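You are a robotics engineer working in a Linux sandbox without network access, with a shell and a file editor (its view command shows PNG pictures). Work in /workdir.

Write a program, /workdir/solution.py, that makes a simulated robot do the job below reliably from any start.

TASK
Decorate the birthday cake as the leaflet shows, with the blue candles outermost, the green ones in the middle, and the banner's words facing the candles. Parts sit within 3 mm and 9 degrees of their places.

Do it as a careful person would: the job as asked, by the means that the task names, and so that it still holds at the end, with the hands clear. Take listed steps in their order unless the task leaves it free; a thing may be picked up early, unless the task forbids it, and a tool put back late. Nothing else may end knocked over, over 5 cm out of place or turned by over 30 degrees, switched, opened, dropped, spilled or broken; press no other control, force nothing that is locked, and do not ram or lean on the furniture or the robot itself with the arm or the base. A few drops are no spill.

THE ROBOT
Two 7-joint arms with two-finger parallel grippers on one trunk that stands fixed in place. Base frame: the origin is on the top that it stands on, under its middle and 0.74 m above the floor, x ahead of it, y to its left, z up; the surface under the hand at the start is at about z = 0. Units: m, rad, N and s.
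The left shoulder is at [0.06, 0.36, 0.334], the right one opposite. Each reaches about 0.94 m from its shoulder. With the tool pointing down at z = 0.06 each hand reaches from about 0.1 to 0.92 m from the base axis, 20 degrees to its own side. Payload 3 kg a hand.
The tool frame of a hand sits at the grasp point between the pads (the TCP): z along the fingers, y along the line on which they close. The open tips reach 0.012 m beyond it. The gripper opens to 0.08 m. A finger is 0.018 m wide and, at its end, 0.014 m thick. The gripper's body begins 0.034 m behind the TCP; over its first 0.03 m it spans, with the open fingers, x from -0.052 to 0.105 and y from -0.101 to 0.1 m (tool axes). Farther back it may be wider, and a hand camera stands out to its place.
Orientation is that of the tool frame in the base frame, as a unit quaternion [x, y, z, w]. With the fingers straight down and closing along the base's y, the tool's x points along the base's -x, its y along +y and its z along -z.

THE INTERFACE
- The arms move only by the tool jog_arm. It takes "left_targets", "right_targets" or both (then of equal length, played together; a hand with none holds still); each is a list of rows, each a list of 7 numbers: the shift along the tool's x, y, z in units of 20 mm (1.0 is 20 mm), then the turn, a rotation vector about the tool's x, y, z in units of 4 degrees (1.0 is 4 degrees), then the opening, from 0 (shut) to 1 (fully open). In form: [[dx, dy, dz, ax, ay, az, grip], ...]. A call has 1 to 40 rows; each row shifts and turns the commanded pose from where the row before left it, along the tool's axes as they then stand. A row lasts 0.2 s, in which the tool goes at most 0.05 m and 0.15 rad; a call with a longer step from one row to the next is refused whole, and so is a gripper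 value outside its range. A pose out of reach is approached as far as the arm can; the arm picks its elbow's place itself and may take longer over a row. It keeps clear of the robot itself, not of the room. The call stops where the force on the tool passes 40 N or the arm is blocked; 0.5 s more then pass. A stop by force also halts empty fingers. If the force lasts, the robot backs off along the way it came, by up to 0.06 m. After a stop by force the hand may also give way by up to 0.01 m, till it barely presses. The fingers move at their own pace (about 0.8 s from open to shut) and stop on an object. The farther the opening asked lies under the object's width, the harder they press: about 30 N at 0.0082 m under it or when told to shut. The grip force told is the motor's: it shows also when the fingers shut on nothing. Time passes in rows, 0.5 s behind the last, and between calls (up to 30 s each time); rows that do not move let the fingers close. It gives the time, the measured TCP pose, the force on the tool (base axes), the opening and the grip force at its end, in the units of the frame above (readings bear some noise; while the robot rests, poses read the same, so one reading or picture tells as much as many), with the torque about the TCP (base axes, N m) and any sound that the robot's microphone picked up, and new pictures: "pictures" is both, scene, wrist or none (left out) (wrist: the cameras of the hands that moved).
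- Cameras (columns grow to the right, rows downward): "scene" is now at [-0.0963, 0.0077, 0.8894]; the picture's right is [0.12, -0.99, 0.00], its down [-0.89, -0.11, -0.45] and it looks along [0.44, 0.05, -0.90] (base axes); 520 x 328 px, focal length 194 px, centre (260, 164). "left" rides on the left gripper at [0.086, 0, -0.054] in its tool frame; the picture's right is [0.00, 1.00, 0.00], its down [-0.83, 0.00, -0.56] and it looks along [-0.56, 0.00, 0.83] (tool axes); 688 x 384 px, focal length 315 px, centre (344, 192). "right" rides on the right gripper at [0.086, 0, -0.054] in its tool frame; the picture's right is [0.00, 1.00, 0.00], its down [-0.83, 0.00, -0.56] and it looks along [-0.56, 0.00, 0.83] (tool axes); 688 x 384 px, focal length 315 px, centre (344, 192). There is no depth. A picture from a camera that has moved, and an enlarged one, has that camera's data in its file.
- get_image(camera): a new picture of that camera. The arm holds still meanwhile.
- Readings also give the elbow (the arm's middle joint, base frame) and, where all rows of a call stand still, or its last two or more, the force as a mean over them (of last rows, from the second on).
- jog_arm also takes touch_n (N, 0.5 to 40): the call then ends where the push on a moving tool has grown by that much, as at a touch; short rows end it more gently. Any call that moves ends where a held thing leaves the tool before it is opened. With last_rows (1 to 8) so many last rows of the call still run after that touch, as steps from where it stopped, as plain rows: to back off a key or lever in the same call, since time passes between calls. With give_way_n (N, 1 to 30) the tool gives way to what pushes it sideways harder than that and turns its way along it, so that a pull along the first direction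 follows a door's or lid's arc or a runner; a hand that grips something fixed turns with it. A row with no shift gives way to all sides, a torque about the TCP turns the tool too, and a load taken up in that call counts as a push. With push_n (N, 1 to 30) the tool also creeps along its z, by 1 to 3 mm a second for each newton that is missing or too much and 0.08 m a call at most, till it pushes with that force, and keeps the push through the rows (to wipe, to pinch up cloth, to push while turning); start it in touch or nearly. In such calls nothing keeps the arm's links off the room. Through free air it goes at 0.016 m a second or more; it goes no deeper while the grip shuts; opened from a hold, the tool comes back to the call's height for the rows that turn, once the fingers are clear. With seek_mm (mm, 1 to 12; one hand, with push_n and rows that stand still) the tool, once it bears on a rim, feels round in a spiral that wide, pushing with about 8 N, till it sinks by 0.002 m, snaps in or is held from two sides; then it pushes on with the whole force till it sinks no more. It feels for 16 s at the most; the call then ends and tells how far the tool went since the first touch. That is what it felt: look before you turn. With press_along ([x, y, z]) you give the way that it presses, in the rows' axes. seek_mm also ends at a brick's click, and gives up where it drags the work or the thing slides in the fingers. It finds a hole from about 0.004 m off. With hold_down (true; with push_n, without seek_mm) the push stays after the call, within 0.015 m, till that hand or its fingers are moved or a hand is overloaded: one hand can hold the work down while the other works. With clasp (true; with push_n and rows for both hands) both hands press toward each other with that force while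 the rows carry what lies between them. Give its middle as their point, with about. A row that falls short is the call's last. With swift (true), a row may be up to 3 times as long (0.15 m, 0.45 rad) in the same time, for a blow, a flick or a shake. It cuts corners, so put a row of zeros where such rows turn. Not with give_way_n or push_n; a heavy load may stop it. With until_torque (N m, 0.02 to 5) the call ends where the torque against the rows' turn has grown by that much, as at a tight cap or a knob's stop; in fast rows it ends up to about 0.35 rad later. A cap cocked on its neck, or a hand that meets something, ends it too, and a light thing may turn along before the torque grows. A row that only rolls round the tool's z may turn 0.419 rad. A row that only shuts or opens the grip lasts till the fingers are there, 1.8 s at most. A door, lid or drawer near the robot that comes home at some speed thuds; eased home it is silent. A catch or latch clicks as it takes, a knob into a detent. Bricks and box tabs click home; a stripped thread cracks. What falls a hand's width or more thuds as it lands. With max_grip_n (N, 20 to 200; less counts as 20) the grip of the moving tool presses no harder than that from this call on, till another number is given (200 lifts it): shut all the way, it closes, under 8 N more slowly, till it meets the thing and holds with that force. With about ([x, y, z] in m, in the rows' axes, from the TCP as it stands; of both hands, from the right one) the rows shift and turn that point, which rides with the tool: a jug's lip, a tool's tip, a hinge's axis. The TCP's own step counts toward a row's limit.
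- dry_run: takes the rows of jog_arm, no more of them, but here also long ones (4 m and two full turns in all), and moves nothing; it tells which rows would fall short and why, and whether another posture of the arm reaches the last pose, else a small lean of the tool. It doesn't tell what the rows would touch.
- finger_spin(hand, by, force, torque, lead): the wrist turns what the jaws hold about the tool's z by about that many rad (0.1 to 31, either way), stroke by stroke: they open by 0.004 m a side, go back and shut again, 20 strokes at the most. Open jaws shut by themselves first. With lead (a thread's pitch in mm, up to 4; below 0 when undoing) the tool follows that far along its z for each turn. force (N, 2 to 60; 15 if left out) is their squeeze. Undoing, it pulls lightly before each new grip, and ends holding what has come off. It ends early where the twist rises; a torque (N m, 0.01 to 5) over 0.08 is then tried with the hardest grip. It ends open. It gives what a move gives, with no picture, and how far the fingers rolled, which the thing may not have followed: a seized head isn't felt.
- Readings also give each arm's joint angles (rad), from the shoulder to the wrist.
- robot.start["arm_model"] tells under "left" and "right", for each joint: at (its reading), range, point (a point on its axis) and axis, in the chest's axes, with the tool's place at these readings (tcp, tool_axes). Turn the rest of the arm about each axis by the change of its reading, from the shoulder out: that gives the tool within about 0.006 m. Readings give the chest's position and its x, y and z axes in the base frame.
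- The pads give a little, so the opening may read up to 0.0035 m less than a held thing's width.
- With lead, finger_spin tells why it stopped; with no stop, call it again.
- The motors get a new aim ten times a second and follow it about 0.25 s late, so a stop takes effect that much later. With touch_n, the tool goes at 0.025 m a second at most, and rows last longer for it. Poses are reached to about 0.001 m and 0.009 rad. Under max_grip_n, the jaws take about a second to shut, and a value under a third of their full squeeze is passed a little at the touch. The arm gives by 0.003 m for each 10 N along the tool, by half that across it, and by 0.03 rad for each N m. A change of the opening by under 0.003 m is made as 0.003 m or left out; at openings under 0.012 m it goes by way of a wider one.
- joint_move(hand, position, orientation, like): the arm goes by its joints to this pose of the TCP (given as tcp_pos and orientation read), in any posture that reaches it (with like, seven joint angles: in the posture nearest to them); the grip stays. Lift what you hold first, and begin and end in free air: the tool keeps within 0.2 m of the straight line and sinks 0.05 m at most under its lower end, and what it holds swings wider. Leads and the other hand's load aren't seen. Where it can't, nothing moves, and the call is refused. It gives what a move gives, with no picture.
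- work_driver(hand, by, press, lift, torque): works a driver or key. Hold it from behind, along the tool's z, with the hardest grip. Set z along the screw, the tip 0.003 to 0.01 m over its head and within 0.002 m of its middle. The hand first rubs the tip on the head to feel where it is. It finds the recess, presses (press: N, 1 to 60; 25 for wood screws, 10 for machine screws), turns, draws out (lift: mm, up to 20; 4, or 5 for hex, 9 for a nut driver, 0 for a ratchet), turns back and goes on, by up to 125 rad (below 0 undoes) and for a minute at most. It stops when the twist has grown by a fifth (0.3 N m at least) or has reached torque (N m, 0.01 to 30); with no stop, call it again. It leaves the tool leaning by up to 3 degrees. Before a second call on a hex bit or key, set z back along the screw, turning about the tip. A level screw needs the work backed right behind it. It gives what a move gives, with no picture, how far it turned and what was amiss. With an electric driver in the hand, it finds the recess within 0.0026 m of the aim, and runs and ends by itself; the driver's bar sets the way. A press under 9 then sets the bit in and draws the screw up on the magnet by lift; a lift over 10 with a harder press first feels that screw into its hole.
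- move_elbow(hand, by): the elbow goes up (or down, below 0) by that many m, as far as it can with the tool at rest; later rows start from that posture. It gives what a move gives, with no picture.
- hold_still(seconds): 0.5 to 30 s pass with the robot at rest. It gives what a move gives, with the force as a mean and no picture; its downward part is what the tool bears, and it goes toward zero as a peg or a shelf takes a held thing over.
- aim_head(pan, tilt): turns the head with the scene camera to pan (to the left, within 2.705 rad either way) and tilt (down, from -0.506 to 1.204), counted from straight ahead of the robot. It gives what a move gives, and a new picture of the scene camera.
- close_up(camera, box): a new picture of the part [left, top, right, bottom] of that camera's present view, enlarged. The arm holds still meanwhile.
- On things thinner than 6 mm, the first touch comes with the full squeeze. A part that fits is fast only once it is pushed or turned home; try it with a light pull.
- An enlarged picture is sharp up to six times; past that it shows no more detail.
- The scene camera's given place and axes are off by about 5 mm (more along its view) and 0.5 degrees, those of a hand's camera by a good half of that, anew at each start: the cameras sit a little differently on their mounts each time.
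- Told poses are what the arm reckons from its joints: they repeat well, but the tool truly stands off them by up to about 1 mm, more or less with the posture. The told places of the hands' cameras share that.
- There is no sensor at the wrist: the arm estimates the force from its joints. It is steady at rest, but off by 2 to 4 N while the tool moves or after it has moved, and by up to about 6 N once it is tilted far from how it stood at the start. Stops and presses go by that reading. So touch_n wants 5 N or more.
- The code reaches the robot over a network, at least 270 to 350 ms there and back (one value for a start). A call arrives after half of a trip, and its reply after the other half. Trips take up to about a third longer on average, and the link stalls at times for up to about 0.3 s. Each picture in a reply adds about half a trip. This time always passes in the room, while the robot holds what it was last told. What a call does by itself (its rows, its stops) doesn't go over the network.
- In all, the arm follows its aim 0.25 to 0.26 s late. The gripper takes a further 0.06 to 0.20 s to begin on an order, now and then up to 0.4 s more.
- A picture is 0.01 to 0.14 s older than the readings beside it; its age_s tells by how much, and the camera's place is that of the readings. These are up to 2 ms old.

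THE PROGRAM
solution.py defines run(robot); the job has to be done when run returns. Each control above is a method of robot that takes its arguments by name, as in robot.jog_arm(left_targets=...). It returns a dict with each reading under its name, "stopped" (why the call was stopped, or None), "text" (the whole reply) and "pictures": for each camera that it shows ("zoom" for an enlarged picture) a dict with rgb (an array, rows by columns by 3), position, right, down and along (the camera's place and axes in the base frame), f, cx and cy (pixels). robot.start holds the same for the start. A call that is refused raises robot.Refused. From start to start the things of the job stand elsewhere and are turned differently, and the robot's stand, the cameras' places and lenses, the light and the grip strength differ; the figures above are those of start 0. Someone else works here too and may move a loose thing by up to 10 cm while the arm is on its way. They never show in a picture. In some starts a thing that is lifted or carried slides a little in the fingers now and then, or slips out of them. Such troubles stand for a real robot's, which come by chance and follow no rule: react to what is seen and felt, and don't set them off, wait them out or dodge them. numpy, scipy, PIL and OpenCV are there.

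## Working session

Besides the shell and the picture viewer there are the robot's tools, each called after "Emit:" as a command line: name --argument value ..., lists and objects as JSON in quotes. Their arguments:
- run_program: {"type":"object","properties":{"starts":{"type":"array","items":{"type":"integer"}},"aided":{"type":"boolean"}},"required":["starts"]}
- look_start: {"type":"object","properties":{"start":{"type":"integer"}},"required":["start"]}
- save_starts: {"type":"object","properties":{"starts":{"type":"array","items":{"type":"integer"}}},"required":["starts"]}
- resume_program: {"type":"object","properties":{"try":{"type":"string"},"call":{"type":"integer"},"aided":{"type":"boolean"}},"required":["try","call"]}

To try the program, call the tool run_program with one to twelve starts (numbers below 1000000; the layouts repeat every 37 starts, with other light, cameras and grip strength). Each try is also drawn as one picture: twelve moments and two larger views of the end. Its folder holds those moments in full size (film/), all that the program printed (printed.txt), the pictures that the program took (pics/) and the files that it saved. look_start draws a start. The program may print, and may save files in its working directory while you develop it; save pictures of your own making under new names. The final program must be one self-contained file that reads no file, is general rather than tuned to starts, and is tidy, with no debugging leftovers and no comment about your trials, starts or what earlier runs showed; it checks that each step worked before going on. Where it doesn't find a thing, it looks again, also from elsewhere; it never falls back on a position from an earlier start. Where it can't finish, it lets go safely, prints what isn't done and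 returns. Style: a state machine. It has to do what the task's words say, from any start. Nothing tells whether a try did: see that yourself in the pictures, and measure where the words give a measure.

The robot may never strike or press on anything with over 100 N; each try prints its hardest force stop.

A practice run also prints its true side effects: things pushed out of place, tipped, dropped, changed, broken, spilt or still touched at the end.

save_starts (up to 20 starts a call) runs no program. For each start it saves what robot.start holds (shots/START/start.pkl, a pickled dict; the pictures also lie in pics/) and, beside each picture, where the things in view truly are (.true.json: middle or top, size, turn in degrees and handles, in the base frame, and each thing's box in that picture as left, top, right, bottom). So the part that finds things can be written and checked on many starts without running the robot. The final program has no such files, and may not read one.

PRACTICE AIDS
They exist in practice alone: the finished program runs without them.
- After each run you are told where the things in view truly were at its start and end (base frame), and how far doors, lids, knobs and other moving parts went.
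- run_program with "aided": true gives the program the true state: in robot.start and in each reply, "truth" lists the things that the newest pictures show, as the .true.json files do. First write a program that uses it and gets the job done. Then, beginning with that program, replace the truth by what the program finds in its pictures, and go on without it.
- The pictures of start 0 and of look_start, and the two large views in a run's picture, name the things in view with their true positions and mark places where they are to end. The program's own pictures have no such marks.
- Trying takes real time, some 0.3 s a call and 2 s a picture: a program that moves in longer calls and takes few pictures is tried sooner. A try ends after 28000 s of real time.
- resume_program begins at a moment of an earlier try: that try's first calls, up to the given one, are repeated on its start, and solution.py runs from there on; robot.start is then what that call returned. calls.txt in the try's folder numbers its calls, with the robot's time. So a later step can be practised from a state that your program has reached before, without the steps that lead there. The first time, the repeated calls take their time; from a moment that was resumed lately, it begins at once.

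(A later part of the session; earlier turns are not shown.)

```bash
cd /workdir; ls; wc -l src/*.py dev/*.py dev/*.sh; cat dev/st.py; cat dev/mk.sh; cat dev/dd.sh
```

```text
__pycache__
dev
pics
runs
shots
solution.py
src
start0
v
   146 src/a_geom.py
   107 src/b_arm.py
   299 src/c_space.py
   233 src/d_body.py
   328 src/e_fit.py
   146 src/f_kit.py
   357 src/g_table.py
   183 src/h_plan.py
   229 src/i_crew.py
   541 src/j_job.py
  2569 dev/_all.py
    57 dev/ba.py
   108 dev/dry.py
     8 dev/ed.py
    19 dev/fk0.py
     9 dev/fm.py
   108 dev/hooks.py
    75 dev/kin.py
    38 dev/lib.py
     7 dev/meas.py
    30 dev/mk_tables.py
    12 dev/mont.py
    27 dev/p1.py
    47 dev/p2.py
    27 dev/p3.py
    48 dev/p4.py
    25 dev/p5.py
    15 dev/p6.py
    11 dev/pk.py
    29 dev/probe2.py
    44 dev/probe3.py
    39 dev/probe_lib.py
     9 dev/rec.py
    15 dev/st.py
    24 dev/t_d1.py
    16 dev/t_d2.py
     9 dev/t_d3.py
    17 dev/t_d4.py
    11 dev/t_d5.py
    12 dev/t_d6.py
    12 dev/t_d7.py
    18 dev/t_d8.py
    23 dev/t_dim.py
    21 dev/t_fit.py
    19 dev/t_jog.py
    17 dev/t_k1.py
    37 dev/t_k2.py
    18 dev/t_l1.py
    11 dev/t_pad.py
    33 dev/t_pad2.py
    39 dev/t_pad3.py
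    21 dev/t_ref.py
    19 dev/t_rose.py
     7 dev/t_s0.py
    15 dev/t_s1.py
    17 dev/t_s2.py
    31 dev/t_s3.py
    23 dev/t_wall.py
     3 dev/dd.sh
     3 dev/mk.sh
     3 dev/tr.sh
  6424 total
exec(open('/workdir/dev/lib.py').read())
View.__getstate__=lambda s:s.__dict__
def load(path):
    u=type('U',(pickle.Unpickler,),dict(persistent_load=lambda s,k: None if k=='robot' else globals()[k.split()[-1]]))(open(path,'rb'))
    return u.load()
def why(space,hand,tools,opening,stations=None):
    st=stations or stations_of(tools)
    for i in range(len(st[0].p)):
        S=[s[[i]] for s in st]; hc=[round(space.hand_clearance(s,opening)[0]/MM,1) for s in S]; best=None
        for tw in TWISTS:
            q=np.array([joints_for(hand,s,tw)[0] for s in S]); jr=np.nan_to_num(joint_room(q),nan=-9)
            ac=space.arm_clearance(hand,np.nan_to_num(q),opening)
            sc=min(jr.min()-JOINT_ROOM,(ac.min()-.005)*5)
            if best is None or sc>best[0]: best=(sc,round(tw/DEG),jr.round(2).tolist(),(ac/MM).round().tolist(),q[jr.argmin()].round(1).tolist())
        print(hand,i,hc,best[1:])
#!/bin/bash
# usage: mk.sh 'dict(parts=2)'
cd /workdir; { cat src/*.py; echo; echo "DEV=${1:-dict()}"; cat dev/hooks.py; } > solution.py; python -m py_compile solution.py
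#!/bin/bash
# dd.sh seeds... : two dry runs at a time
cd /workdir; export OMP_NUM_THREADS=1; mkdir -p /tmp/dry; printf '%s\n' "$@" | xargs -P2 -I{} sh -c 'python dev/dry.py {} > /tmp/dry/{}.txt 2>&1'; for s in "$@"; do tail -n 14 /tmp/dry/$s.txt; done
```

```bash
cd /workdir; cat dev/hooks.py; cat dev/dry.py
```

```text
# ======================= DEV HOOKS
import pickle,time,os,sys,traceback,io
np.set_printoptions(suppress=True,linewidth=170,precision=1)
LOG=open('log.txt','w',buffering=1); _print=print; T0=time.time()
LAST=['']
def print(*a):
    LOG.write(' '.join(map(str,a))+'\n')
    if not str(a[0]).startswith('!!'): LAST[0]=str(a[0])
class Spy:
    def __init__(s,robot): s.r=robot; s.start=robot.start; s.Refused=robot.Refused; s.truth=robot.start.get('truth',[]); s.calls=DEV.get('call',0); s.time=0; s.pics=0
    def __getattr__(s,name):
        f=getattr(s.r,name)
        def call(**k):
            try: r=f(**k)
            except s.Refused as e:
                print('    REFUSED',name,e,np.round(k.get('like',[]),3).tolist(),'from',{h:q.round(3).tolist() for h,q in JOB[0].crew.q.items()}); raise
            s.calls+=1; s.truth=r.get('truth',s.truth); s.time=r.get('time',s.time); s.pics+=len(r.get('pictures') or {})
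            for t in r.get('truth',[]):
                if t['name'] in ('birthday cake','cake','candle stand','rose stand') or 'cake' in t['name'] or 'stand' in t['name']:
                    c=np.array(t['centre']); o=s.__dict__.setdefault('big',{}).setdefault(t['name'],(c,t['yaw']))
                    if norm(c-o[0])>.0015: print(f"    MOVED [{s.calls}] {t['name']} {o[0]/MM} {o[1]} -> {c/MM} {t['yaw']}"); s.big[t['name']]=(c,t['yaw'])
            if name=='jog_arm':
                h='left' if 'left_targets' in k else 'right'; rows=np.array(k[h+'_targets'])
                print(f"    [{s.calls}] jog {h} n={len(rows)} d={rows[:,:3].sum(0)*20} g={rows[-1,6]*80:.1f} open={r[h+'_opening']*1e3:.1f} F={np.array(r[h+'_contact_force'])}",r['stopped'] or '')
            elif name=='joint_move':
                h=k['hand']; print(f"    [{s.calls}] move {h} {np.array(k['position'])*1e3} dq={np.abs(np.array(r[h+'_joint angles'])-k['like']).max():.2f} open={r[h+'_opening']*1e3:.1f}",r['stopped'] or '')
            snd=[l for l in r.get('text','').split('\n') if 'sound' in l.lower() or 'heard' in l.lower()]
            if snd and 'none' not in snd[0].lower(): print('    SOUND',snd)
            return r
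        return call
JOB=[0]; NFIT=[0]; QUIET=[0]
def _overlay(shape,fit,views,tag):
    ims=[]
    for v,sh in zip(views,fit.shifts):
        im=np.clip(v.rgb[:,:,::-1]*(130/max(v.rgb.mean(),60)),0,255).astype(np.uint8).copy()
        o=shape.outline(fit.pose,v)
        for u,w in v.project(fit.pose.to_world(o.points))+sh: cv2.circle(im,(int(u*8),int(w*8)),9,(0,255,0),-1,cv2.LINE_AA,3)
        ims.append(cv2.resize(im,(688,384)))
    NFIT[0]+=1; os.makedirs('fits',exist_ok=True)
    im=np.hstack(ims[:3]); cv2.putText(im,f'{NFIT[0]} {tag} {np.round(fit.support,2).tolist()}',(4,18),0,.6,(0,255,255),2)
    cv2.imwrite(f'fits/{NFIT[0]:03d}.jpg',im,[1,70])
    return NFIT[0]
def _name(shape): return next((k.name for k in (ROSE,HOLDER,POST,CANDLE,STAR,BANNER) if k.shape is shape),'board' if shape in (STAND_SHAPE,BOARD_SHAPE) else 'pads' if shape is OPEN_PADS else 'hole')
def _report(shape,pose,fit,views,tag):
    n=_overlay(shape,fit,views,tag)
    d=(fit.pose.at(*shape.middle)-pose.at(*shape.middle))/MM
    print(f"  fit#{n} {tag} {_name(shape)} q={fit.quality:.2f} sup={np.round(fit.support,2).tolist()} seen={np.round(fit.seen).astype(int).tolist()} strain={fit.strain:.1f} d={d} rot={fit.pose.gap_to(pose)[1]/DEG:.1f} at={fit.pose.at(*shape.middle)/MM} tilt={angle_between(fit.pose.z,UP)/DEG:.1f}")
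_fit=fit_pose
def fit_pose(shape,pose,freedom,views,rng,count=1200):
    fit=_fit(shape,pose,freedom,views,rng,count)
    if not QUIET[0]: _report(shape,pose,fit,views,sys._getframe(1).f_code.co_name)
    return fit
_best=best_fits
def best_fits(shape,*a,**k):
    QUIET[0]+=1; fits=_best(shape,*a,**k); QUIET[0]-=1
    if not QUIET[0]: _report(shape,fits[0].pose,fits[0],a[1],sys._getframe(1).f_code.co_name)
    return fits
_loose=Table.fit_loose
def _fl(s,kind,spot,views,rivals=()):
    QUIET[0]+=1; fit=_loose(s,kind,spot,views,rivals); QUIET[0]-=1; _report(kind.shape,fit.pose,fit,views,'fit_loose'); return fit
Table.fit_loose=_fl
_m=Pattern.matches
def _ma(s,*a,**k):
    r=_m(s,*a,**k)
    if sys._getframe(1).f_code.co_name=='has_moved': print(f'  stay {s.colour} {len(s.on)} {r[0][1]:.2f}')
    return r
Pattern.matches=_ma
class _P(pickle.Pickler):
    def persistent_id(s,o): return s.names.get(id(o))
def _consts(): return {k:v for k,v in globals().items() if isinstance(v,(Kind,Shape)) and k.isupper()}
def _save(job,path):
    with open(path,'wb') as f:
        p=_P(f); p.names={id(v):k for k,v in _consts().items()}; p.names[id(job.crew.robot)]='robot'
        p.names.update({id(v):'class '+k for k,v in globals().items() if isinstance(v,type) and v.__module__==__name__})
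        p.dump(job)
def _load(path,robot):
    u=type('U',(pickle.Unpickler,),dict(persistent_load=lambda s,k: robot if k=='robot' else globals()[k.split()[-1]]))(open(path,'rb'))
    return u.load()
View.__getstate__=lambda s:{k:v for k,v in s.__dict__.items() if k not in('tensor','edge_distance','logs','colour_numbers')}
def run(robot):
    robot=Spy(robot); troubles=[]
    if DEV.get('state'):
        job=_load(DEV['state'],robot); job.crew.read(robot.start); state=getattr(job,DEV.get('enter','choose'))
    else: job=Job(robot); state=job.prepare
    JOB[0]=job; os.makedirs('states',exist_ok=True)
    if 'setup' in DEV: DEV['setup'](job)
    try:
        while state:
            name=state.__name__; t=time.process_time()
            if name in DEV.get('save',('choose',)):
                os.makedirs('states',exist_ok=True); _save(job,f'states/{robot.calls:04d}_{name}.pkl')
            print(f"== {name} call={robot.calls} t={robot.time:.0f} real={time.time()-T0:.0f} cpu={time.process_time():.0f} pics={robot.pics} seat={job.seat}")
            if name=='approach' or name=='align':
                r=job.reach; print(f"  reach {r.hand} w={r.hold.width/MM:.0f} lean={angle_between(r.hold.tool.z,-UP)/DEG:.0f} cost={r.cost:.1f} at={r.tool.p/MM} z={r.tool.z.round(2).tolist()}")
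            if name in DEV.get('before',{}): DEV['before'][name](job)
            state=job.step(state)
            if state==job.recover or name=='start_over':
                print('!! TROUBLE'); _save(job,f'states/{robot.calls:04d}_trouble.pkl'); troubles.append(f'{robot.calls}:{LAST[0]}')
                if len(troubles)>=DEV.get('troubles',99): break
            if name=='check' and job.seat.part:
                c=job.seat.part.middle; near=[t for t in robot.truth if norm(np.array(t['centre'])-c)<.02]
                print('  truth',[(t['name'],(np.array(t['centre'])/MM).round().tolist(),t['tilt'],t['yaw']) for t in near],'mine',c/MM)
            if sum(s.part is not None for s in job.table.seats)>=DEV.get('parts',99): break
    except Exception:
        print(traceback.format_exc()); _print(traceback.format_exc()[-700:])
    _print('done',sum(s.part is not None for s in job.table.seats),f't={robot.time:.0f} real={time.time()-T0:.0f} cpu={time.process_time():.0f}',troubles)
# kinematic dry run of the whole job on made-up layouts: dry.py seed [seed ...]
exec(open('/workdir/dev/st.py').read())
import traceback
TABLES=pickle.load(open('/workdir/dev/tables.pkl','rb'))
def make(seed,touch=0):
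    rng=np.random.default_rng(seed); s=seed%100; var=seed//100; D=TABLES[s]
    t=Table(np.random.default_rng(0)); t.cake=Thing(CAKE_SHAPE,Pose(*D['cake'])@Pose(R=turn(UP,np.array(var*np.pi/2))))
    t.stand=Thing(STAND_SHAPE,Pose(*D['stand'])); t.boards=[Thing(RACK_SHAPE if r else BOARD_SHAPE,Pose(*p)) for r,p in D['boards']]
    t.leaflets=[Thing(LEAFLET_SHAPE,Pose(*p)) for p in D['leaflets']]; t.back_wall,t.right_wall=D['walls']
    t.clutter=[Thing(Shape(block((-c[0]/MM,-c[1]/MM,0),c/MM)),Pose(*p)) for c,p in D['clutter']]
    cols=list(rng.permutation(list(CANDLE_SPOTS.values())))
    t.parts=[Part(k.shape,t.stand.pose@Pose(MM*np.array(at)),k,k.colour or cols.pop(),t.stand) for k,at in STOCK]
    L=list(D['loose'])
    while sum(r for r,_ in L)<3: L.append((True,(np.array([.2,.0,.04]),turn(EY,np.array(2.5)))))
    while len(L)<9: L.append((False,(np.array([.2,.08,.001]),turn(EY,np.array(68*DEG)))))
    for r,p in L:
        k=ROSE if r else HOLDER; pose=Pose(*p); c=pose.at(*k.shape.middle)
        for _ in range(30 if var else 0):
            R=turn(UP,rng.uniform(0,7))@pose.R; new=Pose(c-R@k.shape.middle+rng.normal(size=3)*(.012,.012,0),R); sp=t.space()
            if replace(sp,low=sp.low-UP).distance(new.to_world(k.shape.balls[:,:3])).min()>0 and pose.to_world(k.shape.corners)[:,2].min()<.003: pose=new; break
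        t.parts.append(Part(k.shape,pose,k,k.colour))
    return s,t
class Fake:
    class Refused(Exception): pass
    start=pickle.load(open('/workdir/shots/0/start.pkl','rb'))
lean=lambda h: round(np.arctan2(h.tool.z[0],-h.tool.z[2])/DEG) if abs(h.tool.y[1])>.99 else round(angle_between(h.tool.z,-UP)/DEG)+.1
NOTES=[]; J=[None]
def note(*a): NOTES.append(' '.join(map(str,a))); VERB and _p('   ',*a)
_p=print; VERB=os.environ.get('V'); LASTP=['']
def print(*a): LASTP[0]=str(a[0])
def f_jog(s,hand,*targets,speed=.2,opening=None,**o):
    j=J[0]
    if opening is not None:
        s.grip[hand]=opening; s.opening[hand]=round(opening if opening>0 else (s.load.hold.width if s.holds_part(hand) else j._w)-.0007,4)
    for t in targets:
        line=s.aim[hand].toward(t,np.linspace(0,1,6)); q=joints_for(hand,line,twist_of(hand,s.q[hand]))
        if not (joint_room(q)>0).all(): note('jog out of range',j._state,joint_room(q).min().round(2)); q=np.where(np.isnan(q),s.q[hand],q)
        sp=s.fixed_space([j.part,*j.ignored] if j.part else [])
        if j._state not in('hand_over','prepare'): sp=s.space_beside(OTHER[hand],space=sp)
        c=sp.clearance(hand,q,s.opening[hand],slack=SHOULDER_SLACK).min()
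        if c<-.001 and j._state!='prepare': note('jog clearance',j._state,j.part.kind.name,round(c/MM,1))
        s.q[hand]=q[-1]; s.aim[hand]=s.tool[hand]=t
Body.jog=f_jog
def f_move(s,hand,q,splits=3): s.q[hand]=q; s.aim[hand]=s.tool[hand]=tool_pose(hand,q); J[0]._moves+=1; return True
Body.joint_move=f_move
def f_pic(s,hand,box=None):
    v=View(s.camera(hand),FOCAL_LENGTH,PICTURE_SIZE/2)
    if box is not None:
        k=688/(box[2]-box[0]); v=View(v.pose,v.f*k,(v.centre-box[:2])*k)
    return v
Body.picture=f_pic
Table.has_moved=lambda *a:False; Table.refit_board=lambda *a:None
def f_fit(shape,pose,freedom,views,rng,count=0):
    seen=[shape.outline(pose,v).lengths.sum() for v in views]; who=sys._getframe(1).f_code.co_name; j=J[0]
    if who=='register' and len(views)>3 or who=='fit_seated' and len(views)>2: note('poor view',who,j._state,j.part.kind.name,np.round(seen),j.reach.hand,round(j.reach.hold.width/MM),lean(j.reach.hold),j.seat.spot)
    if who=='measure_held' and j._fresh:
        j._fresh=False; pose=freedom.apply(pose,rng.normal(size=6)*.5)
    return Fit(pose,np.array([.9*(x>3) for x in seen]),np.array(seen),np.zeros((len(views),2)),0.)
fit_pose=f_fit; colour_share=lambda part,colour,view: float(part.colour==colour)
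_grip=Job.grip
def f_grip(s,hand,tool,hold,*a): s._w=hold.width; s._fresh=True; _grip(s,hand,tool,hold,*a)
Job.grip=f_grip; Job.survey=lambda s:s.carry if s.crew.load else s.choose; Job.survey.__name__='survey'
Table.grounded=lambda s,shape,pose,view:pose
def f_search(s):
    s.table.parts.append(s.part); s.part.pose=Table.grounded(s.table,0,s.part.pose,0); return s.choose
def f_gather(s,hand,view):
    if s._state=='rake':
        p=s._forgot; tip=s.crew.carried().pose.p; d=(tip-p.middle)*(1,1,0); p.pose=p.pose.shifted(.4*d); p.is_stuck=None; s.table.parts.append(p); note('raked',p.kind.name,(p.middle/MM).round()); return
    p=s.part; p.is_stuck=None; p.pose=p.pose.shifted((s.table.ground(p.middle[None])[0]+.0002-p.corners[:,2].min())*UP); p.failures=0; s.table.parts.append(p); note('dragged',p.kind.name,0)
Job.gather=f_gather; _forget=Job.forget
def f_forget(s,p): s._forgot=p; _forget(s,p)
Job.forget=f_forget
f_search.__name__='search'; Job.search=f_search
def skip(n):
    def ed(j):
        t=j.table
        for seat in t.seats[:n]:
            p=t.spare_parts(seat.kind,seat.colour)[0]; p.pose=t.seat_pose(seat,t.marks(seat)); p.base=t.cake; seat.part=p
    return ed
Table.fit_loose=lambda s,k,p,v,r:r[0]
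def dry(seed,stop=None,touch=.12,edit=None,upto=20):
    if isinstance(seed,str):
        j=J[0]=load(f"/workdir/runs/{seed.replace('@','/states/')}_choose.pkl"); t=j.table; s=-1; j.crew.robot=Fake(); j._moves=0; j._fresh=False
        upto=min(upto+sum(x.part is not None for x in t.seats),20)
        for x in t.seats+t.parts: x.failures=0
    else:
        s,t=make(seed,touch); j=J[0]=Job(Fake()); j.table=j.crew.table=t; j._moves=0; j._fresh=False; j._state='prepare'; j.prepare()
        j.hunt=Search(t,t.boards[0].pose.p)
    NOTES.clear(); state=j.choose; T={}; n={}; tr=[]; t00=time.process_time()
    if edit: edit(j)
    while state:
        j._state=name=state.__name__; t0=time.process_time()
        VERB and _p(name,j.seat,(j.reach.hand,round(j.reach.hold.width/MM),round(angle_between(j.reach.hold.tool.z,-UP)/DEG),round(j.reach.cost,1)) if name in('approach','align') else '')
        nxt=j.step(state); T[name]=T.get(name,0)+time.process_time()-t0; n[name]=n.get(name,0)+1
        if nxt==j.recover:
            tr.append(f'{j.seat.kind.name[:8]}{j.seat.spot}:{name}:{LASTP[0]}'); VERB and _p('!!',LASTP[0])
            if stop and stop in LASTP[0]: return j
        state=nxt
        if len(tr)>8 or upto<20 and j.table.seats[upto-1].part: break
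    from collections import Counter
    _p(f'seed {seed} lay {s} yaw {t.cake.pose.yaw/DEG:.0f} done {sum(x.part is not None for x in t.seats)} cpu {time.process_time()-t00:.0f} passes {n.get("hand_over",0)} moves {j._moves}',{k:round(v) for k,v in T.items() if v>8})
    for k,c in Counter(tr).items(): _p('    T',c,k)
    for k,c in list(Counter(x.split('[')[0] if 'poor' in x else ' '.join(x.split()[:-1]) for x in NOTES).items()): _p('    N',c,k,[x for x in NOTES if x.startswith(k)][0][len(k):])
    return j
if __name__=='__main__':
    for a in sys.argv[1:]:
        a,lo,hi=(a.split(':')+['0','20'])[:3] if a.count(':')!=1 else a.split(':')+['20']
        dry(a if '@' in a else int(a),edit=skip(int(lo)),upto=int(hi))
```

```bash
cd /workdir; cat src/j_job.py | sed -n 1,300p
```

```text
# ---------------------------------------------------------------- the state machine

OVERHEAD = np.array([[0, 1, 0], [1, 0, 0], [0, 0, -1.0]])  # a camera that looks straight down
MOST_SURVEYS = 5
MOST_FAILURES = 14
MOST_DRAGS = 40
MOST_REVIEWS = 3
MOST_STROKES = 24


class Job:
    """Each state does one step, checks it, and returns the next state."""

    def __init__(self, robot):
        self.rng = np.random.default_rng(0)
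        self.table = Table(self.rng)
        self.crew = Crew(robot, self.table, self.rng)
        self.seat = self.part = self.reach = self.onward = self.gauge = self.drop = self.hunt = None
        self.choice = []  # the parts that would do for the seat
        self.ignored = []  # the parts that the fingers may touch
        self.calibrated = set()
        self.surveys = self.plans = self.drags = self.strokes = self.alarms = self.reviews = 0

    def work(self):
        state = self.prepare
        while state:
            state = self.step(state)

    def step(self, state):
        try:
            return state()
        except Lost as loss:
            print(loss)
            self.forget(loss.part)
        except Trouble as trouble:
            print(trouble)
        return self.recover

    def forget(self, part):
        """The part has to be found anew."""
        self.table.parts.remove(part)
        self.hunt = Search(self.table, part.middle)

    # ------------------------------------------------------------ looking round

    def prepare(self):
        for hand in HANDS:
            self.crew.jog(hand, self.crew.aim[hand].shifted(max(0.44 - self.crew.aim[hand].p[2], 0) * UP))
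        return self.survey

    def overhead_view(self, hand, y):
        crew, count = self.crew, 200
        spots = (0.33, y, 0.57) + self.rng.normal(size=(count, 3)) * 0.012 * min(self.surveys, 4)
        spin = self.rng.normal(size=(count, 3)) * DEG * (2, 3, 3) - 4 * DEG * EY
        tools = Pose(spots, rotation(spin) @ OVERHEAD) @ CAMERA_MOUNT.inverse()
        found = postures(crew.fixed_space(), hand, [tools], crew.opening[hand], 0.0, crew.q[hand], least=0.02, most=1)
        if not found:
            raise Trouble("there is no view from above")
        crew.travel(hand, found[0].q)
        if hand not in self.calibrated and not crew.holds_part(hand):
            crew.jog(hand, opening=FULL_OPENING)
            if calibrate_camera(crew, hand, self.rng):
                self.calibrated.add(hand)
        view = crew.shoot(hand)
        view.cast = crew.cast[hand] = np.median(view.chroma, axis=(0, 1))
        view.screens = []
        return view

    def survey(self):
        """Finds the cake, the stands, the leaflets and the loose parts."""
        table, crew = self.table, self.crew
        self.surveys += 1
        views = [self.overhead_view("right", -0.4), self.overhead_view("left", 0.0)]
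        centre = table.find_cake(views)
        if centre is None:
            raise Trouble("the cake is not to be seen")
        top = crew.shoot("left" if centre[1] > -0.2 else "right", centre + CAKE_TOP * UP + 0.09 * heading(circle(12)))
        top.screens, top.doubt = [], 0.5 * MM
        if not table.fit_cake(centre, [top]):
            raise Trouble("the holes in the cake are not to be made out")
        views.append(self.overhead_view("left", 0.36))
        table.find_boards(views)
        table.find_leaflets(views)
        if not (table.stand and table.leaflets):
            raise Trouble("the candle stand or the leaflet is not to be seen")
        if not self.hunt:
            table.find_walls(views)
            table.find_clutter(views)
            table.read_candle_colours(crew.shoot("right", table.stand.corners, 0.02).without(*table.parts))
            self.hunt = Search(table, min([*table.boards, table.cake], key=lambda t: t.shape is not BOARD_SHAPE).pose.p)
        self.gather("left", views[-1])
        return self.carry if crew.load else self.choose

    def gather(self, hand, view):
        """Takes a closer look at whatever might be a missing part, and notes those that are."""
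        table = self.table
        for kind, colour in table.missing():
            for spot in sorted(table.stray_spots(view, colour), key=lambda spot: norm(spot - self.hunt.middle))[:10]:
                if (kind, colour) not in table.missing():
                    break
                close = self.crew.shoot(hand, [spot], 0.012 + 1.2 * kind.shape.radius)
                fit = table.fit_loose(kind, spot, [close])
                part = Part(kind.shape, fit.pose, kind, colour, views=[close])
                is_new = all(norm(part.middle - known.middle) > 0.009 for known in table.parts)
                if is_new and fit.quality > SURE_FIT and colour_share(part, colour, close) > 0.25:
                    table.parts.append(part)
        view.screens = table.screens()
        self.hunt.note(view)

    def search(self):
        """Looks for missing parts at places that no view has shown yet."""
        crew, points = self.crew, self.hunt.next_points()
        if points is None:
            self.hunt = Search(self.table, self.hunt.middle)
            raise Trouble("a part is not to be found")
        hand = crew.look_at(points, crew.eyes_round(points.mean(0), (0.3, 0.5), (50, 90)))
        self.gather(hand, crew.shoot(hand))
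        return self.carry if crew.load else self.choose

    # ------------------------------------------------------------ fetching a part

    def choose(self):
        """Takes the next seat in the leaflet's order."""
        table = self.table
        open_seats = [seat for seat in table.seats if not seat.part and seat.failures < MOST_FAILURES
                      and all(under.part for under in seat.on)]
        if not open_seats:
            return self.review
        self.seat, self.plans = open_seats[0], 0
        spare = table.spare_parts(self.seat.kind, self.seat.colour)
        if not spare or (table.missing() and self.hunt.looks < 3):
            return self.search
        self.choice = [part for part in spare if table.is_on_cake(part)] or spare
        sticks = [part for kind in STICKS for part in table.parts if part.kind is kind and part.base is table.stand]
        if all(part.is_stuck for part in self.choice) and sticks and self.strokes < MOST_STROKES:
            self.strokes += 1
            self.choice = [min(sticks, key=lambda part: part.failures)]
            self.seat = table.home_of(self.choice[0])
        self.onward = onward_costs(table, self.crew.fixed_space(self.choice), self.seat)
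        return self.plan

    def best_reach(self, part, ignored, onward=None):
        """The best way for either hand to take the part, or None. Without onward costs a pinch will do."""
        space, holds, found = self.crew.fixed_space(ignored), part.kind.holds, []
        costs = [hold.cost + self.rng.uniform(0, 0.7) * part.failures for hold in holds]
        for hand, near in self.crew.q.items():
            if onward:
                found += reaches(space, hand, part.pose @ part.kind.spins, holds, costs + onward[hand], near, 1)
            else:
                found += pinches(space, hand, part, near, self.rng)
        return min(found, key=lambda reach: reach.cost, default=None)

    def plan(self):
        """Chooses the part, the hand and the hold. If no part offers a firm hold, one is to be dragged."""
        self.plans += 1
        choice = sorted(self.choice, key=lambda part: (part.failures, part is not self.part))
        loose = [part for part in choice if not part.base]
        ways = [(part, [part], self.onward) for part in choice if part.base or part.failures % 4 < 3]
        if self.drags < MOST_DRAGS:
            ways += [(part, [part, *nudged], None) for nudged in ([], self.table.loose_parts) for part in loose]
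        for self.part, self.ignored, onward in ways if self.plans < 6 else ():
            self.reach = self.best_reach(self.part, self.ignored, onward)
            if self.reach:
                return self.approach
        for part in loose:
            part.is_stuck = True
        raise Trouble(f"no hand gets at the {self.seat.kind.name}")

    def approach(self):
        """Comes to the part in two steps, measuring it anew before each."""
        part, reach, crew, table = self.part, self.reach, self.crew, self.table
        hand, relative = reach.hand, part.pose.inverse() @ reach.tool
        crew.travel(hand, reach.q)
        crew.jog(hand, opening=reach.hold.opening)
        wide = crew.shoot(hand)
        for thing in (table.cake, table.stand, *table.boards):
            if norm(thing.pose.p - part.pose.p) < 0.19 and thing.shape is not RACK_SHAPE:
                if self.alarms < 2 and table.has_moved(thing, wide):
                    return self.start_over
                if thing is not table.cake:
                    table.refit_board(thing, [wide])
        views = []
        for station in (1, 2):
            view = crew.shoot(hand, part.corners)
            if view.outline_length(part) > LEAST_OUTLINE:
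                views.append(view)
                self.measure_part(views)
            if part.colour != self.seat.colour:
                return self.choose
            tool = part.pose @ relative
            distance, angle = tool.gap_to(reach.tool)
            gap = sweep_clearance(crew.fixed_space(self.ignored), stations_of(join([tool]))[1:3], reach.hold.opening)[0]
            if distance > 0.012 or angle > 15 * DEG or gap < -0.5 * MM:
                part.views += views[-1:]
                return self.plan
            if station == 1:
                crew.steer(hand, stations_of(tool)[1])
        self.grip(hand, tool, reach.hold)
        width = reach.hold.width if reach.hold.firm else crew.opening[hand]
        crew.load = Load(hand, part, Hold(part.pose.inverse() @ crew.tool[hand], width, 0.0))
        if not reach.hold.firm:
            return self.drag
        axis = part.pose.z if part.base else UP
        part.base, part.views = None, []
        crew.steer(hand, crew.tool[hand].shifted(0.025 * axis), crew.tool[hand].shifted(LIFT * UP), speed=0.06)
        return self.carry

    def measure_part(self, views):
        """Finds the part again, where it stands or lies."""
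        part, kind = self.part, self.part.kind
        views = [view.without(part) for view in views]
        if part.base:
            spin = 25 * DEG if kind is STAR else None
            freedom = part_freedom(kind, part.pose, 2 * MM, 0.5 * MM, 1.5 * DEG, spin, part.pose.p)
        else:
            part.pose = self.table.grounded(part.shape, part.pose, (part.views + views)[-2:][0])
            freedom = self.table.loose_freedom(kind, part.pose, 2.5 * MM, 5 * DEG)
        earlier = [view.without(part) for view in part.views[-2:]]
        fit = fit_pose(part.shape, part.pose, freedom, views + earlier, self.rng, 2000)
        if not part.base and (min(fit.support[:len(views)]) < 0.8 or kind.oddness(fit.pose) > 3):
            fit = self.table.fit_loose(kind, part.pose.at(*part.shape.centroid), views + earlier, [fit])
        if fit.support[len(views) - 1] < 0.4:
            if part.base and part.failures < 3:
                raise Trouble(f"the {kind.name} is not to be made out")
            raise Lost(part, "is no longer there")
        part.pose = fit.pose
        if kind is CANDLE:
            part.colour = max(CANDLE_SPOTS.values(), key=lambda colour: colour_share(part, colour, views[0]))

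    def grip(self, hand, tool, hold):
        """Goes in to the tool pose and shuts the fingers; backs out again if that fails."""
        crew, start = self.crew, self.crew.tool[hand]
        crew.steer(hand, tool, speed=0.025, touch_n=BUMP_FORCE)
        if norm(crew.tool[hand].p - tool.p) < 5 * MM:
            crew.jog(hand, opening=0, max_grip_n=GRIP_FORCE)
            if max(hold.firm * hold.width - 5 * MM, MM) < crew.opening[hand] < hold.width + 3.5 * MM:
                return
        found = crew.opening[hand]
        crew.jog(hand, opening=max(hold.opening, found + 0.006))
        crew.steer(hand, start, speed=0.08)
        self.part.views = self.part.views[-1:]
        raise Trouble(f"the {hand} hand did not get hold of the {self.part.kind.name}")

    def drag(self):
        """Drags the nipped part to a place where there is room to take it."""
        crew, table, hand, count = self.crew, self.table, self.reach.hand, 1500
        tool, space, opening = crew.tool[hand], crew.fixed_space(self.ignored), self.reach.hold.opening
        shifts = self.rng.uniform(0.03, 0.18, (count, 1)) * heading(self.rng.uniform(-np.pi, np.pi, count))
        yaws, rises = self.rng.normal(size=count) * 0.4, self.rng.choice([3 * MM, 0.04, LIFT], (count, 1))
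        path = [Pose(tool.p + share * shifts + rises * UP, turn(UP, share * yaws) @ tool.R)
                for share in (0, 0.15, 0.3, 0.5, 0.75, 1)]
        spots = self.part.middle + shifts
        spots[:, 2] = table.ground(spots)
        end = Pose((tool.p + shifts) + (spots[:, 2:] - table.ground(self.part.middle[None])) * UP, path[-1].R)
        cost = cramping(crew.fixed_space([self.part]), spots) + 4 * norm(shifts) + 20 * rises[:, 0] + 60 * spots[:, 2]
        for tools in path[1:]:
            gap = replace(space, low=space.low - UP).distance((tools @ crew.load.hold.tool.inverse()).at(*self.part.shape.middle))
            cost += 100 * np.maximum(self.part.shape.radius - gap, 0)
        cost[(spots[:, 0] < 0.18) | (end.p[:, 2] > path[-1].p[:, 2])] = np.inf
        stations, space = [*path[1:], end, end.shifted(LIFT * UP)], crew.space_beside(OTHER[hand], space=space)
        for posture in postures(space, hand, stations, opening, cost, crew.q[hand], most=1):
            crew.steer(hand, *(tools[posture.index] for tools in (*path, end.shifted(MM * UP))), speed=0.025,
                       touch_n=BUMP_FORCE)
        self.drags += 1
        return self.let_go(opening)

    def let_go(self, opening):
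        """Leaves the held part on the table, and looks how it has come to lie."""
        crew = self.crew
        hand, part, crew.load = crew.load.hand, crew.carried(), None
        self.forget(part)
        crew.jog(hand, opening=opening)
        crew.steer(hand, crew.tool[hand].shifted(LIFT * UP), speed=0.08)
        self.gather(hand, crew.shoot(hand))
        return self.choose

    def stuck_part(self):
        """A loose part that no fingers get at, or None."""
        others = [part for part in self.table.loose_parts if part is not self.part]
        for part in others:
            if part.is_stuck is None:
                part.is_stuck = not self.best_reach(part, others)
            if part.is_stuck:
                return part
        return None

    def rake(self):
        """Sweeps a part out of its corner with the stick that is in the hand."""
        crew, part, hand = self.crew, self.stuck_part(), self.crew.load.hand
        self.strokes += 1
        stroke = rake_stroke(self.table, crew.fixed_space([part]), hand, crew.load, part, self.rng)
        if not stroke:
            self.strokes += 3
            return self.hand_over
        stations, sweep = stroke
        crew.travel(hand, stations)
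        crew.steer(hand, *sweep, speed=0.025, touch_n=BUMP_FORCE)
        self.forget(part)
```

```bash
cd /workdir; cat src/j_job.py | sed -n 301,560p
```

```text
        crew.steer(hand, crew.tool[hand].shifted(0.035 * UP), speed=0.1)
        self.gather(hand, crew.shoot(hand))
        return self.carry

    def measure_held(self, views):
        """Finds how the part sits in the fingers."""
        crew, part = self.crew, self.crew.carried()
        tool, views = crew.tool[crew.load.hand], [view.without(part) for view in views]
        wobble = (5 if part.kind is ROSE else 2) * DEG
        for slide in (1, 4):
            freedom = Freedom(tool.at(0, 0, PAD_MIDDLE), 1.5 * MM * tool.R.T * [[slide], [0.7], [slide]],
                              [wobble * tool.x, 4 * DEG * slide * tool.y, wobble * tool.z])
            fit = fit_pose(part.shape, part.pose, freedom, views, self.rng, 1200 * slide)
            if fit.quality > (SURE_FIT if slide == 1 else 0.4):
                crew.note_grasp(fit.pose)
                return fit
        crew.jog(crew.load.hand)
        raise Trouble(f"the {part.kind.name} is not to be made out in the fingers")

    def carry(self):
        """Decides whether this hand seats the part or passes it on, or first rakes with it."""
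        crew, table, kind = self.crew, self.table, self.part.kind
        hand = crew.load.hand
        view = crew.shoot(hand, crew.carried().corners)
        if view.outline_length(self.part) > LEAST_OUTLINE:
            self.measure_held([view])
        if kind in STICKS and self.strokes < MOST_STROKES:
            if table.missing() and self.hunt.looks < 3:
                return self.search
            if self.stuck_part():
                return self.rake
        whims = self.rng.uniform(0, 0.5, (kind.turns, 1)) * self.seat.failures
        for self.drop in kind.drop + self.seat.sink * np.array([0, 0.1, 0.2]):
            found = seat_reaches(table, crew.fixed_space(), hand, self.seat, [crew.load.hold], self.drop, whims)
            if found and found[0].cost < self.onward[OTHER[hand]].min() + PASS_COST + 1.5:
                self.reach = found[0]
                return self.align
        return self.hand_over

    def hand_over(self):
        """Passes the part to the other hand."""
        crew, part = self.crew, self.part
        giver, taker = crew.load.hand, OTHER[crew.load.hand]
        for give, take in pass_plans(crew.fixed_space(), giver, crew.load.hold, part, self.onward[taker], self.rng):
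            crew.jog(taker, opening=take.hold.opening)
            crew.travel(giver, give.q)
            if crew.try_travel(taker, take.q[0]):
                break
        else:
            raise Trouble(f"the {part.kind.name} cannot be passed on")
        relative = (give.tool @ give.hold.tool.inverse()).inverse() @ take.tool
        for station in (1, 2):
            views = [crew.shoot(hand, crew.carried().corners) for hand in (taker, giver)]
            views[0].doubt, views[1].doubt = 0.3 * MM, 1.2 * MM
            self.measure_held(views)
            tool = part.pose @ relative
            if hand_gaps(crew.tool[giver].inverse() @ join([tool]), take.hold.opening, give.hold.opening)[0] < 0:
                raise Trouble(f"the {part.kind.name} has slid in the fingers")
            if station == 1:
                crew.steer(taker, pass_stations(tool)[1], speed=0.1)
        self.grip(taker, tool, take.hold)
        crew.load = Load(taker, part, Hold(part.pose.inverse() @ crew.tool[taker], take.hold.width, 0.0))
        crew.jog(giver, opening=give.hold.opening)
        crew.steer(giver, crew.tool[giver].shifted(-STANDOFF * crew.tool[giver].z), speed=0.08)
        return self.carry

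    # ------------------------------------------------------------ seating it

    def sight(self, least_spread):
        """Measures the held part against its seat; the free hand goes on till both are seen from enough sides."""
        gauge, part = self.gauge, self.crew.carried()
        lower_end = part.pose.to_world(part.shape.corners[part.shape.corners[:, 2] < 0.07])
        points = np.concatenate([lower_end, gauge.mouths, gauge.mouths - (0.02 if self.seat.on else 0) * UP])
        views = [gauge.view(self.reach.hand, points)]
        for place in range(4):
            if place:
                gauge.move_observer(self.tool_for(self.seat.sink + HOVER), part, [view.pose.p for view in views[1:]])
            views.append(gauge.view(gauge.observer, points))
            shown = gauge.register(views)
            if shown.any(1).all() and gauge.spread(views, shown & self.measure_held(views).borne_out(15)) >= least_spread:
                return
        raise Trouble(f"the seat of {self.seat} is not to be made out")

    def tool_for(self, height):
        """The tool pose at which the held part stands so high above its seat, lined up with it."""
        part, seat = self.crew.carried(), self.table.seat_pose(self.seat, self.gauge.marks)
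        if part.kind.is_round:
            axes = swing(part.pose.z, seat.z) @ part.pose.R
        else:
            turned = seat @ part.kind.spins
            axes = turned.R[turned.gap_to(part.pose)[1].argmin()]
        return Pose(seat.p + height * seat.z, axes) @ self.crew.load.hold.tool

    def align(self):
        """Lines the part up just above its seat."""
        crew, table, part, hand = self.crew, self.table, self.part, self.reach.hand
        gauge = self.gauge = Gauge(crew, self.seat, self.reach)
        crew.travel(hand, self.reach.q[::-1])
        hover = self.tool_for(self.seat.sink + HOVER)
        gauge.move_observer(hover, part, [hover.at(*CAMERA_MOUNT.p)])
        if self.alarms < 2 and any(table.has_moved(table.base_of(self.seat), crew.shoot(hand)) for hand in HANDS):
            return self.start_over
        for attempt in range(5):
            self.sight(0.5 if attempt else 0.0)
            tool = self.tool_for(self.seat.sink + HOVER)
            miss = (tool @ crew.load.hold.tool.inverse()).p - part.pose.p
            if attempt and norm(miss) < 2.5 * MM and tool.gap_to(crew.tool[hand])[1] < 3 * DEG:
                return self.insert
            if crew.steer(hand, *([] if attempt else [tool.shifted(0.015 * UP)]), tool, speed=0.08):
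                break
        raise Trouble(f"the {part.kind.name} does not come to rest over its seat")

    def insert(self):
        """Lowers the part gently, and lets go just short of the end."""
        crew, kind, sink, hand = self.crew, self.part.kind, self.seat.sink, self.reach.hand
        for _ in range(3):
            tool = self.tool_for(sink + 2.5 * MM)
            if norm((tool.p - crew.tool[hand].p)[:2]) > 0.25 * MM:
                crew.steer(hand, tool, speed=0.02)
        above, inside, home = (self.tool_for(height) for height in (sink + 0.02, sink - 4 * MM, self.drop))
        crew.steer(hand, inside, speed=0.005, touch_n=TOUCH_FORCE)
        for _ in range(3):
            if crew.tool[hand].p[2] < inside.p[2] + 2.5 * MM and crew.tool[hand].p[2] > home.p[2] + 1.5 * MM:
                crew.steer(hand, home, speed=0.012, touch_n=TOUCH_FORCE)
        short = crew.tool[hand].p[2] - home.p[2]
        if short > 0.45 * (sink - self.drop):
            crew.steer(hand, above, speed=0.04)
            raise Trouble(f"the {kind.name} does not go in")
        part, opening, crew.load = crew.carried(), crew.load.hold.opening, None
        part.pose, part.base = part.pose.shifted(-(short + self.drop) * UP), self.table.base_of(self.seat)
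        crew.jog(hand, opening=opening)
        crew.steer(hand, stations_of(crew.tool[hand])[1], speed=0.08)
        return self.check

    def fit_seated(self, part, views):
        mouth = part.pose.at(0, 0, part.kind.mouth + part.kind.sink)
        freedom = part_freedom(part.kind, part.pose, 0.7 * MM, 3 * MM, 2.5 * DEG, 5 * DEG, mouth)
        return fit_pose(part.shape, part.pose, freedom, [view.without(part) for view in views], self.rng, 2500)

    def check(self):
        """Makes sure that the part stands in its seat."""
        part, gauge, hand = self.part, self.gauge, self.reach.hand
        points = part.corners[part.corners[:, 2] > part.base.corners[:, 2].max()]
        views = [gauge.view(hand, points)]
        for place in range(3):
            if place:
                gauge.move_observer(self.crew.tool[hand], part, [view.pose.p for view in views[1:]])
            views.append(gauge.view(gauge.observer, points))
            fit = self.fit_seated(part, views)
            if fit.borne_out().sum() > (place < 2):
                break
        else:
            raise Lost(part, "has not stayed in its seat")
        part.pose, seat = fit.pose, self.table.seat_pose(self.seat, gauge.marks)
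        if (fit.pose.p - seat.p) @ seat.z > 3.3 * MM or angle_between(fit.pose.z, UP) > 8 * DEG:
            raise Trouble(f"{self.seat} has not gone home")
        self.seat.part, self.alarms = part, 0
        print(f"{self.seat} is in place")
        return self.choose

    def review(self):
        """Looks the cake over. A part that two views do not show where they should has to be found anew."""
        crew, table = self.crew, self.table
        self.reviews += 1
        misses = {seat: 0 for seat in table.seats if seat.part and self.reviews <= MOST_REVIEWS}
        earlier = [table.cake.middle]
        while misses and len(earlier) < 6:
            parts = [seat.part for seat in misses]
            points = np.array([part.pose.at(0, 0, 0.8 * part.shape.corners[:, 2].max()) for part in parts])
            eyes = crew.eyes_round(points.mean(0), (0.27, 0.4), (25, 55))
            cost = 4 * np.exp(-(norm(eyes[:, None] - np.array(earlier)) / 0.2) ** 2).sum(1)
            hand = crew.look_at(points, eyes, cost, parts)
            view = crew.shoot(hand, np.concatenate([part.corners for part in parts]))
            earlier.append(view.pose.p)
            view.doubt = 1.5 * MM
            for seat in list(misses):
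                fit = self.fit_seated(seat.part, [view])
                misses[seat] += fit.seen[0] > LEAST_OUTLINE
                if fit.borne_out().all():
                    del misses[seat]
        gone = [seat for seat in misses if misses[seat] > 1]
        for seat in gone:
            print(f"{seat} has left its seat")
            self.forget(seat.part)
            seat.part = None
        return self.choose if gone else self.finish

    # ------------------------------------------------------------ trouble, and the end

    def start_over(self):
        print("something has been moved")
        self.alarms += 1
        return self.survey

    def recover(self):
        """Tries again, now and then with a fresh look at the table or a fresh grip."""
        if not self.seat:
            return self.survey if self.surveys < MOST_SURVEYS else self.finish
        self.seat.failures += 1
        if self.part:
            self.part.failures += 1
        if self.seat.failures > MOST_FAILURES + 2:
            return self.finish
        if self.crew.load and (self.seat.failures >= MOST_FAILURES or self.seat.failures % 4 == 0):
            return self.put_down
        if self.seat.failures % 4 == 3:
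            return self.survey
        return self.carry if self.crew.load else self.choose

    def put_down(self):
        """Lays the held part on a free place of the table."""
        crew, count = self.crew, 600
        hand, opening, space = crew.load.hand, crew.load.hold.opening, crew.fixed_space()
        balls = crew.load_balls(hand)
        spin = rotation(self.rng.normal(size=(count, 3)) * (0.4, 0.4, 2))
        tools = Pose(self.rng.uniform((0.2, -0.4, 0), (0.6, 0.4, 0), (count, 3)), spin @ TOOL_DOWN)
        lowest = tools.to_world(balls[:, :3])[..., 2].min(-1)
        tools = tools.shifted((3 * MM - lowest)[:, None] * UP)
        room = replace(space, low=space.low - UP).hand_clearance(tools, opening, balls)
        cost = np.where(room > 0.025, 30 * tools.p[:, 2] + cramping(space, tools.p * (1, 1, 0)), np.inf)
        found = postures(space, hand, [tools.shifted(LIFT * UP), tools], opening, cost, crew.q[hand], most=1)
        if not found:
            raise Trouble("there is no free place on the table")
        crew.travel(hand, found[0].q)
        crew.steer(hand, tools[found[0].index], speed=0.025, touch_n=BUMP_FORCE)
        return self.let_go(opening)

    def finish(self):
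        """Lets go of what is held, takes the hands clear and tells what is not done."""
        for _ in range(3):
            if self.crew.load:
                self.step(self.put_down)
        for hand in HANDS:
            self.step(partial(self.crew.make_way, hand))
        for seat in self.table.seats:
            if not seat.part:
                print(f"not done: {seat}")


def run(robot):
    Job(robot).work()
```

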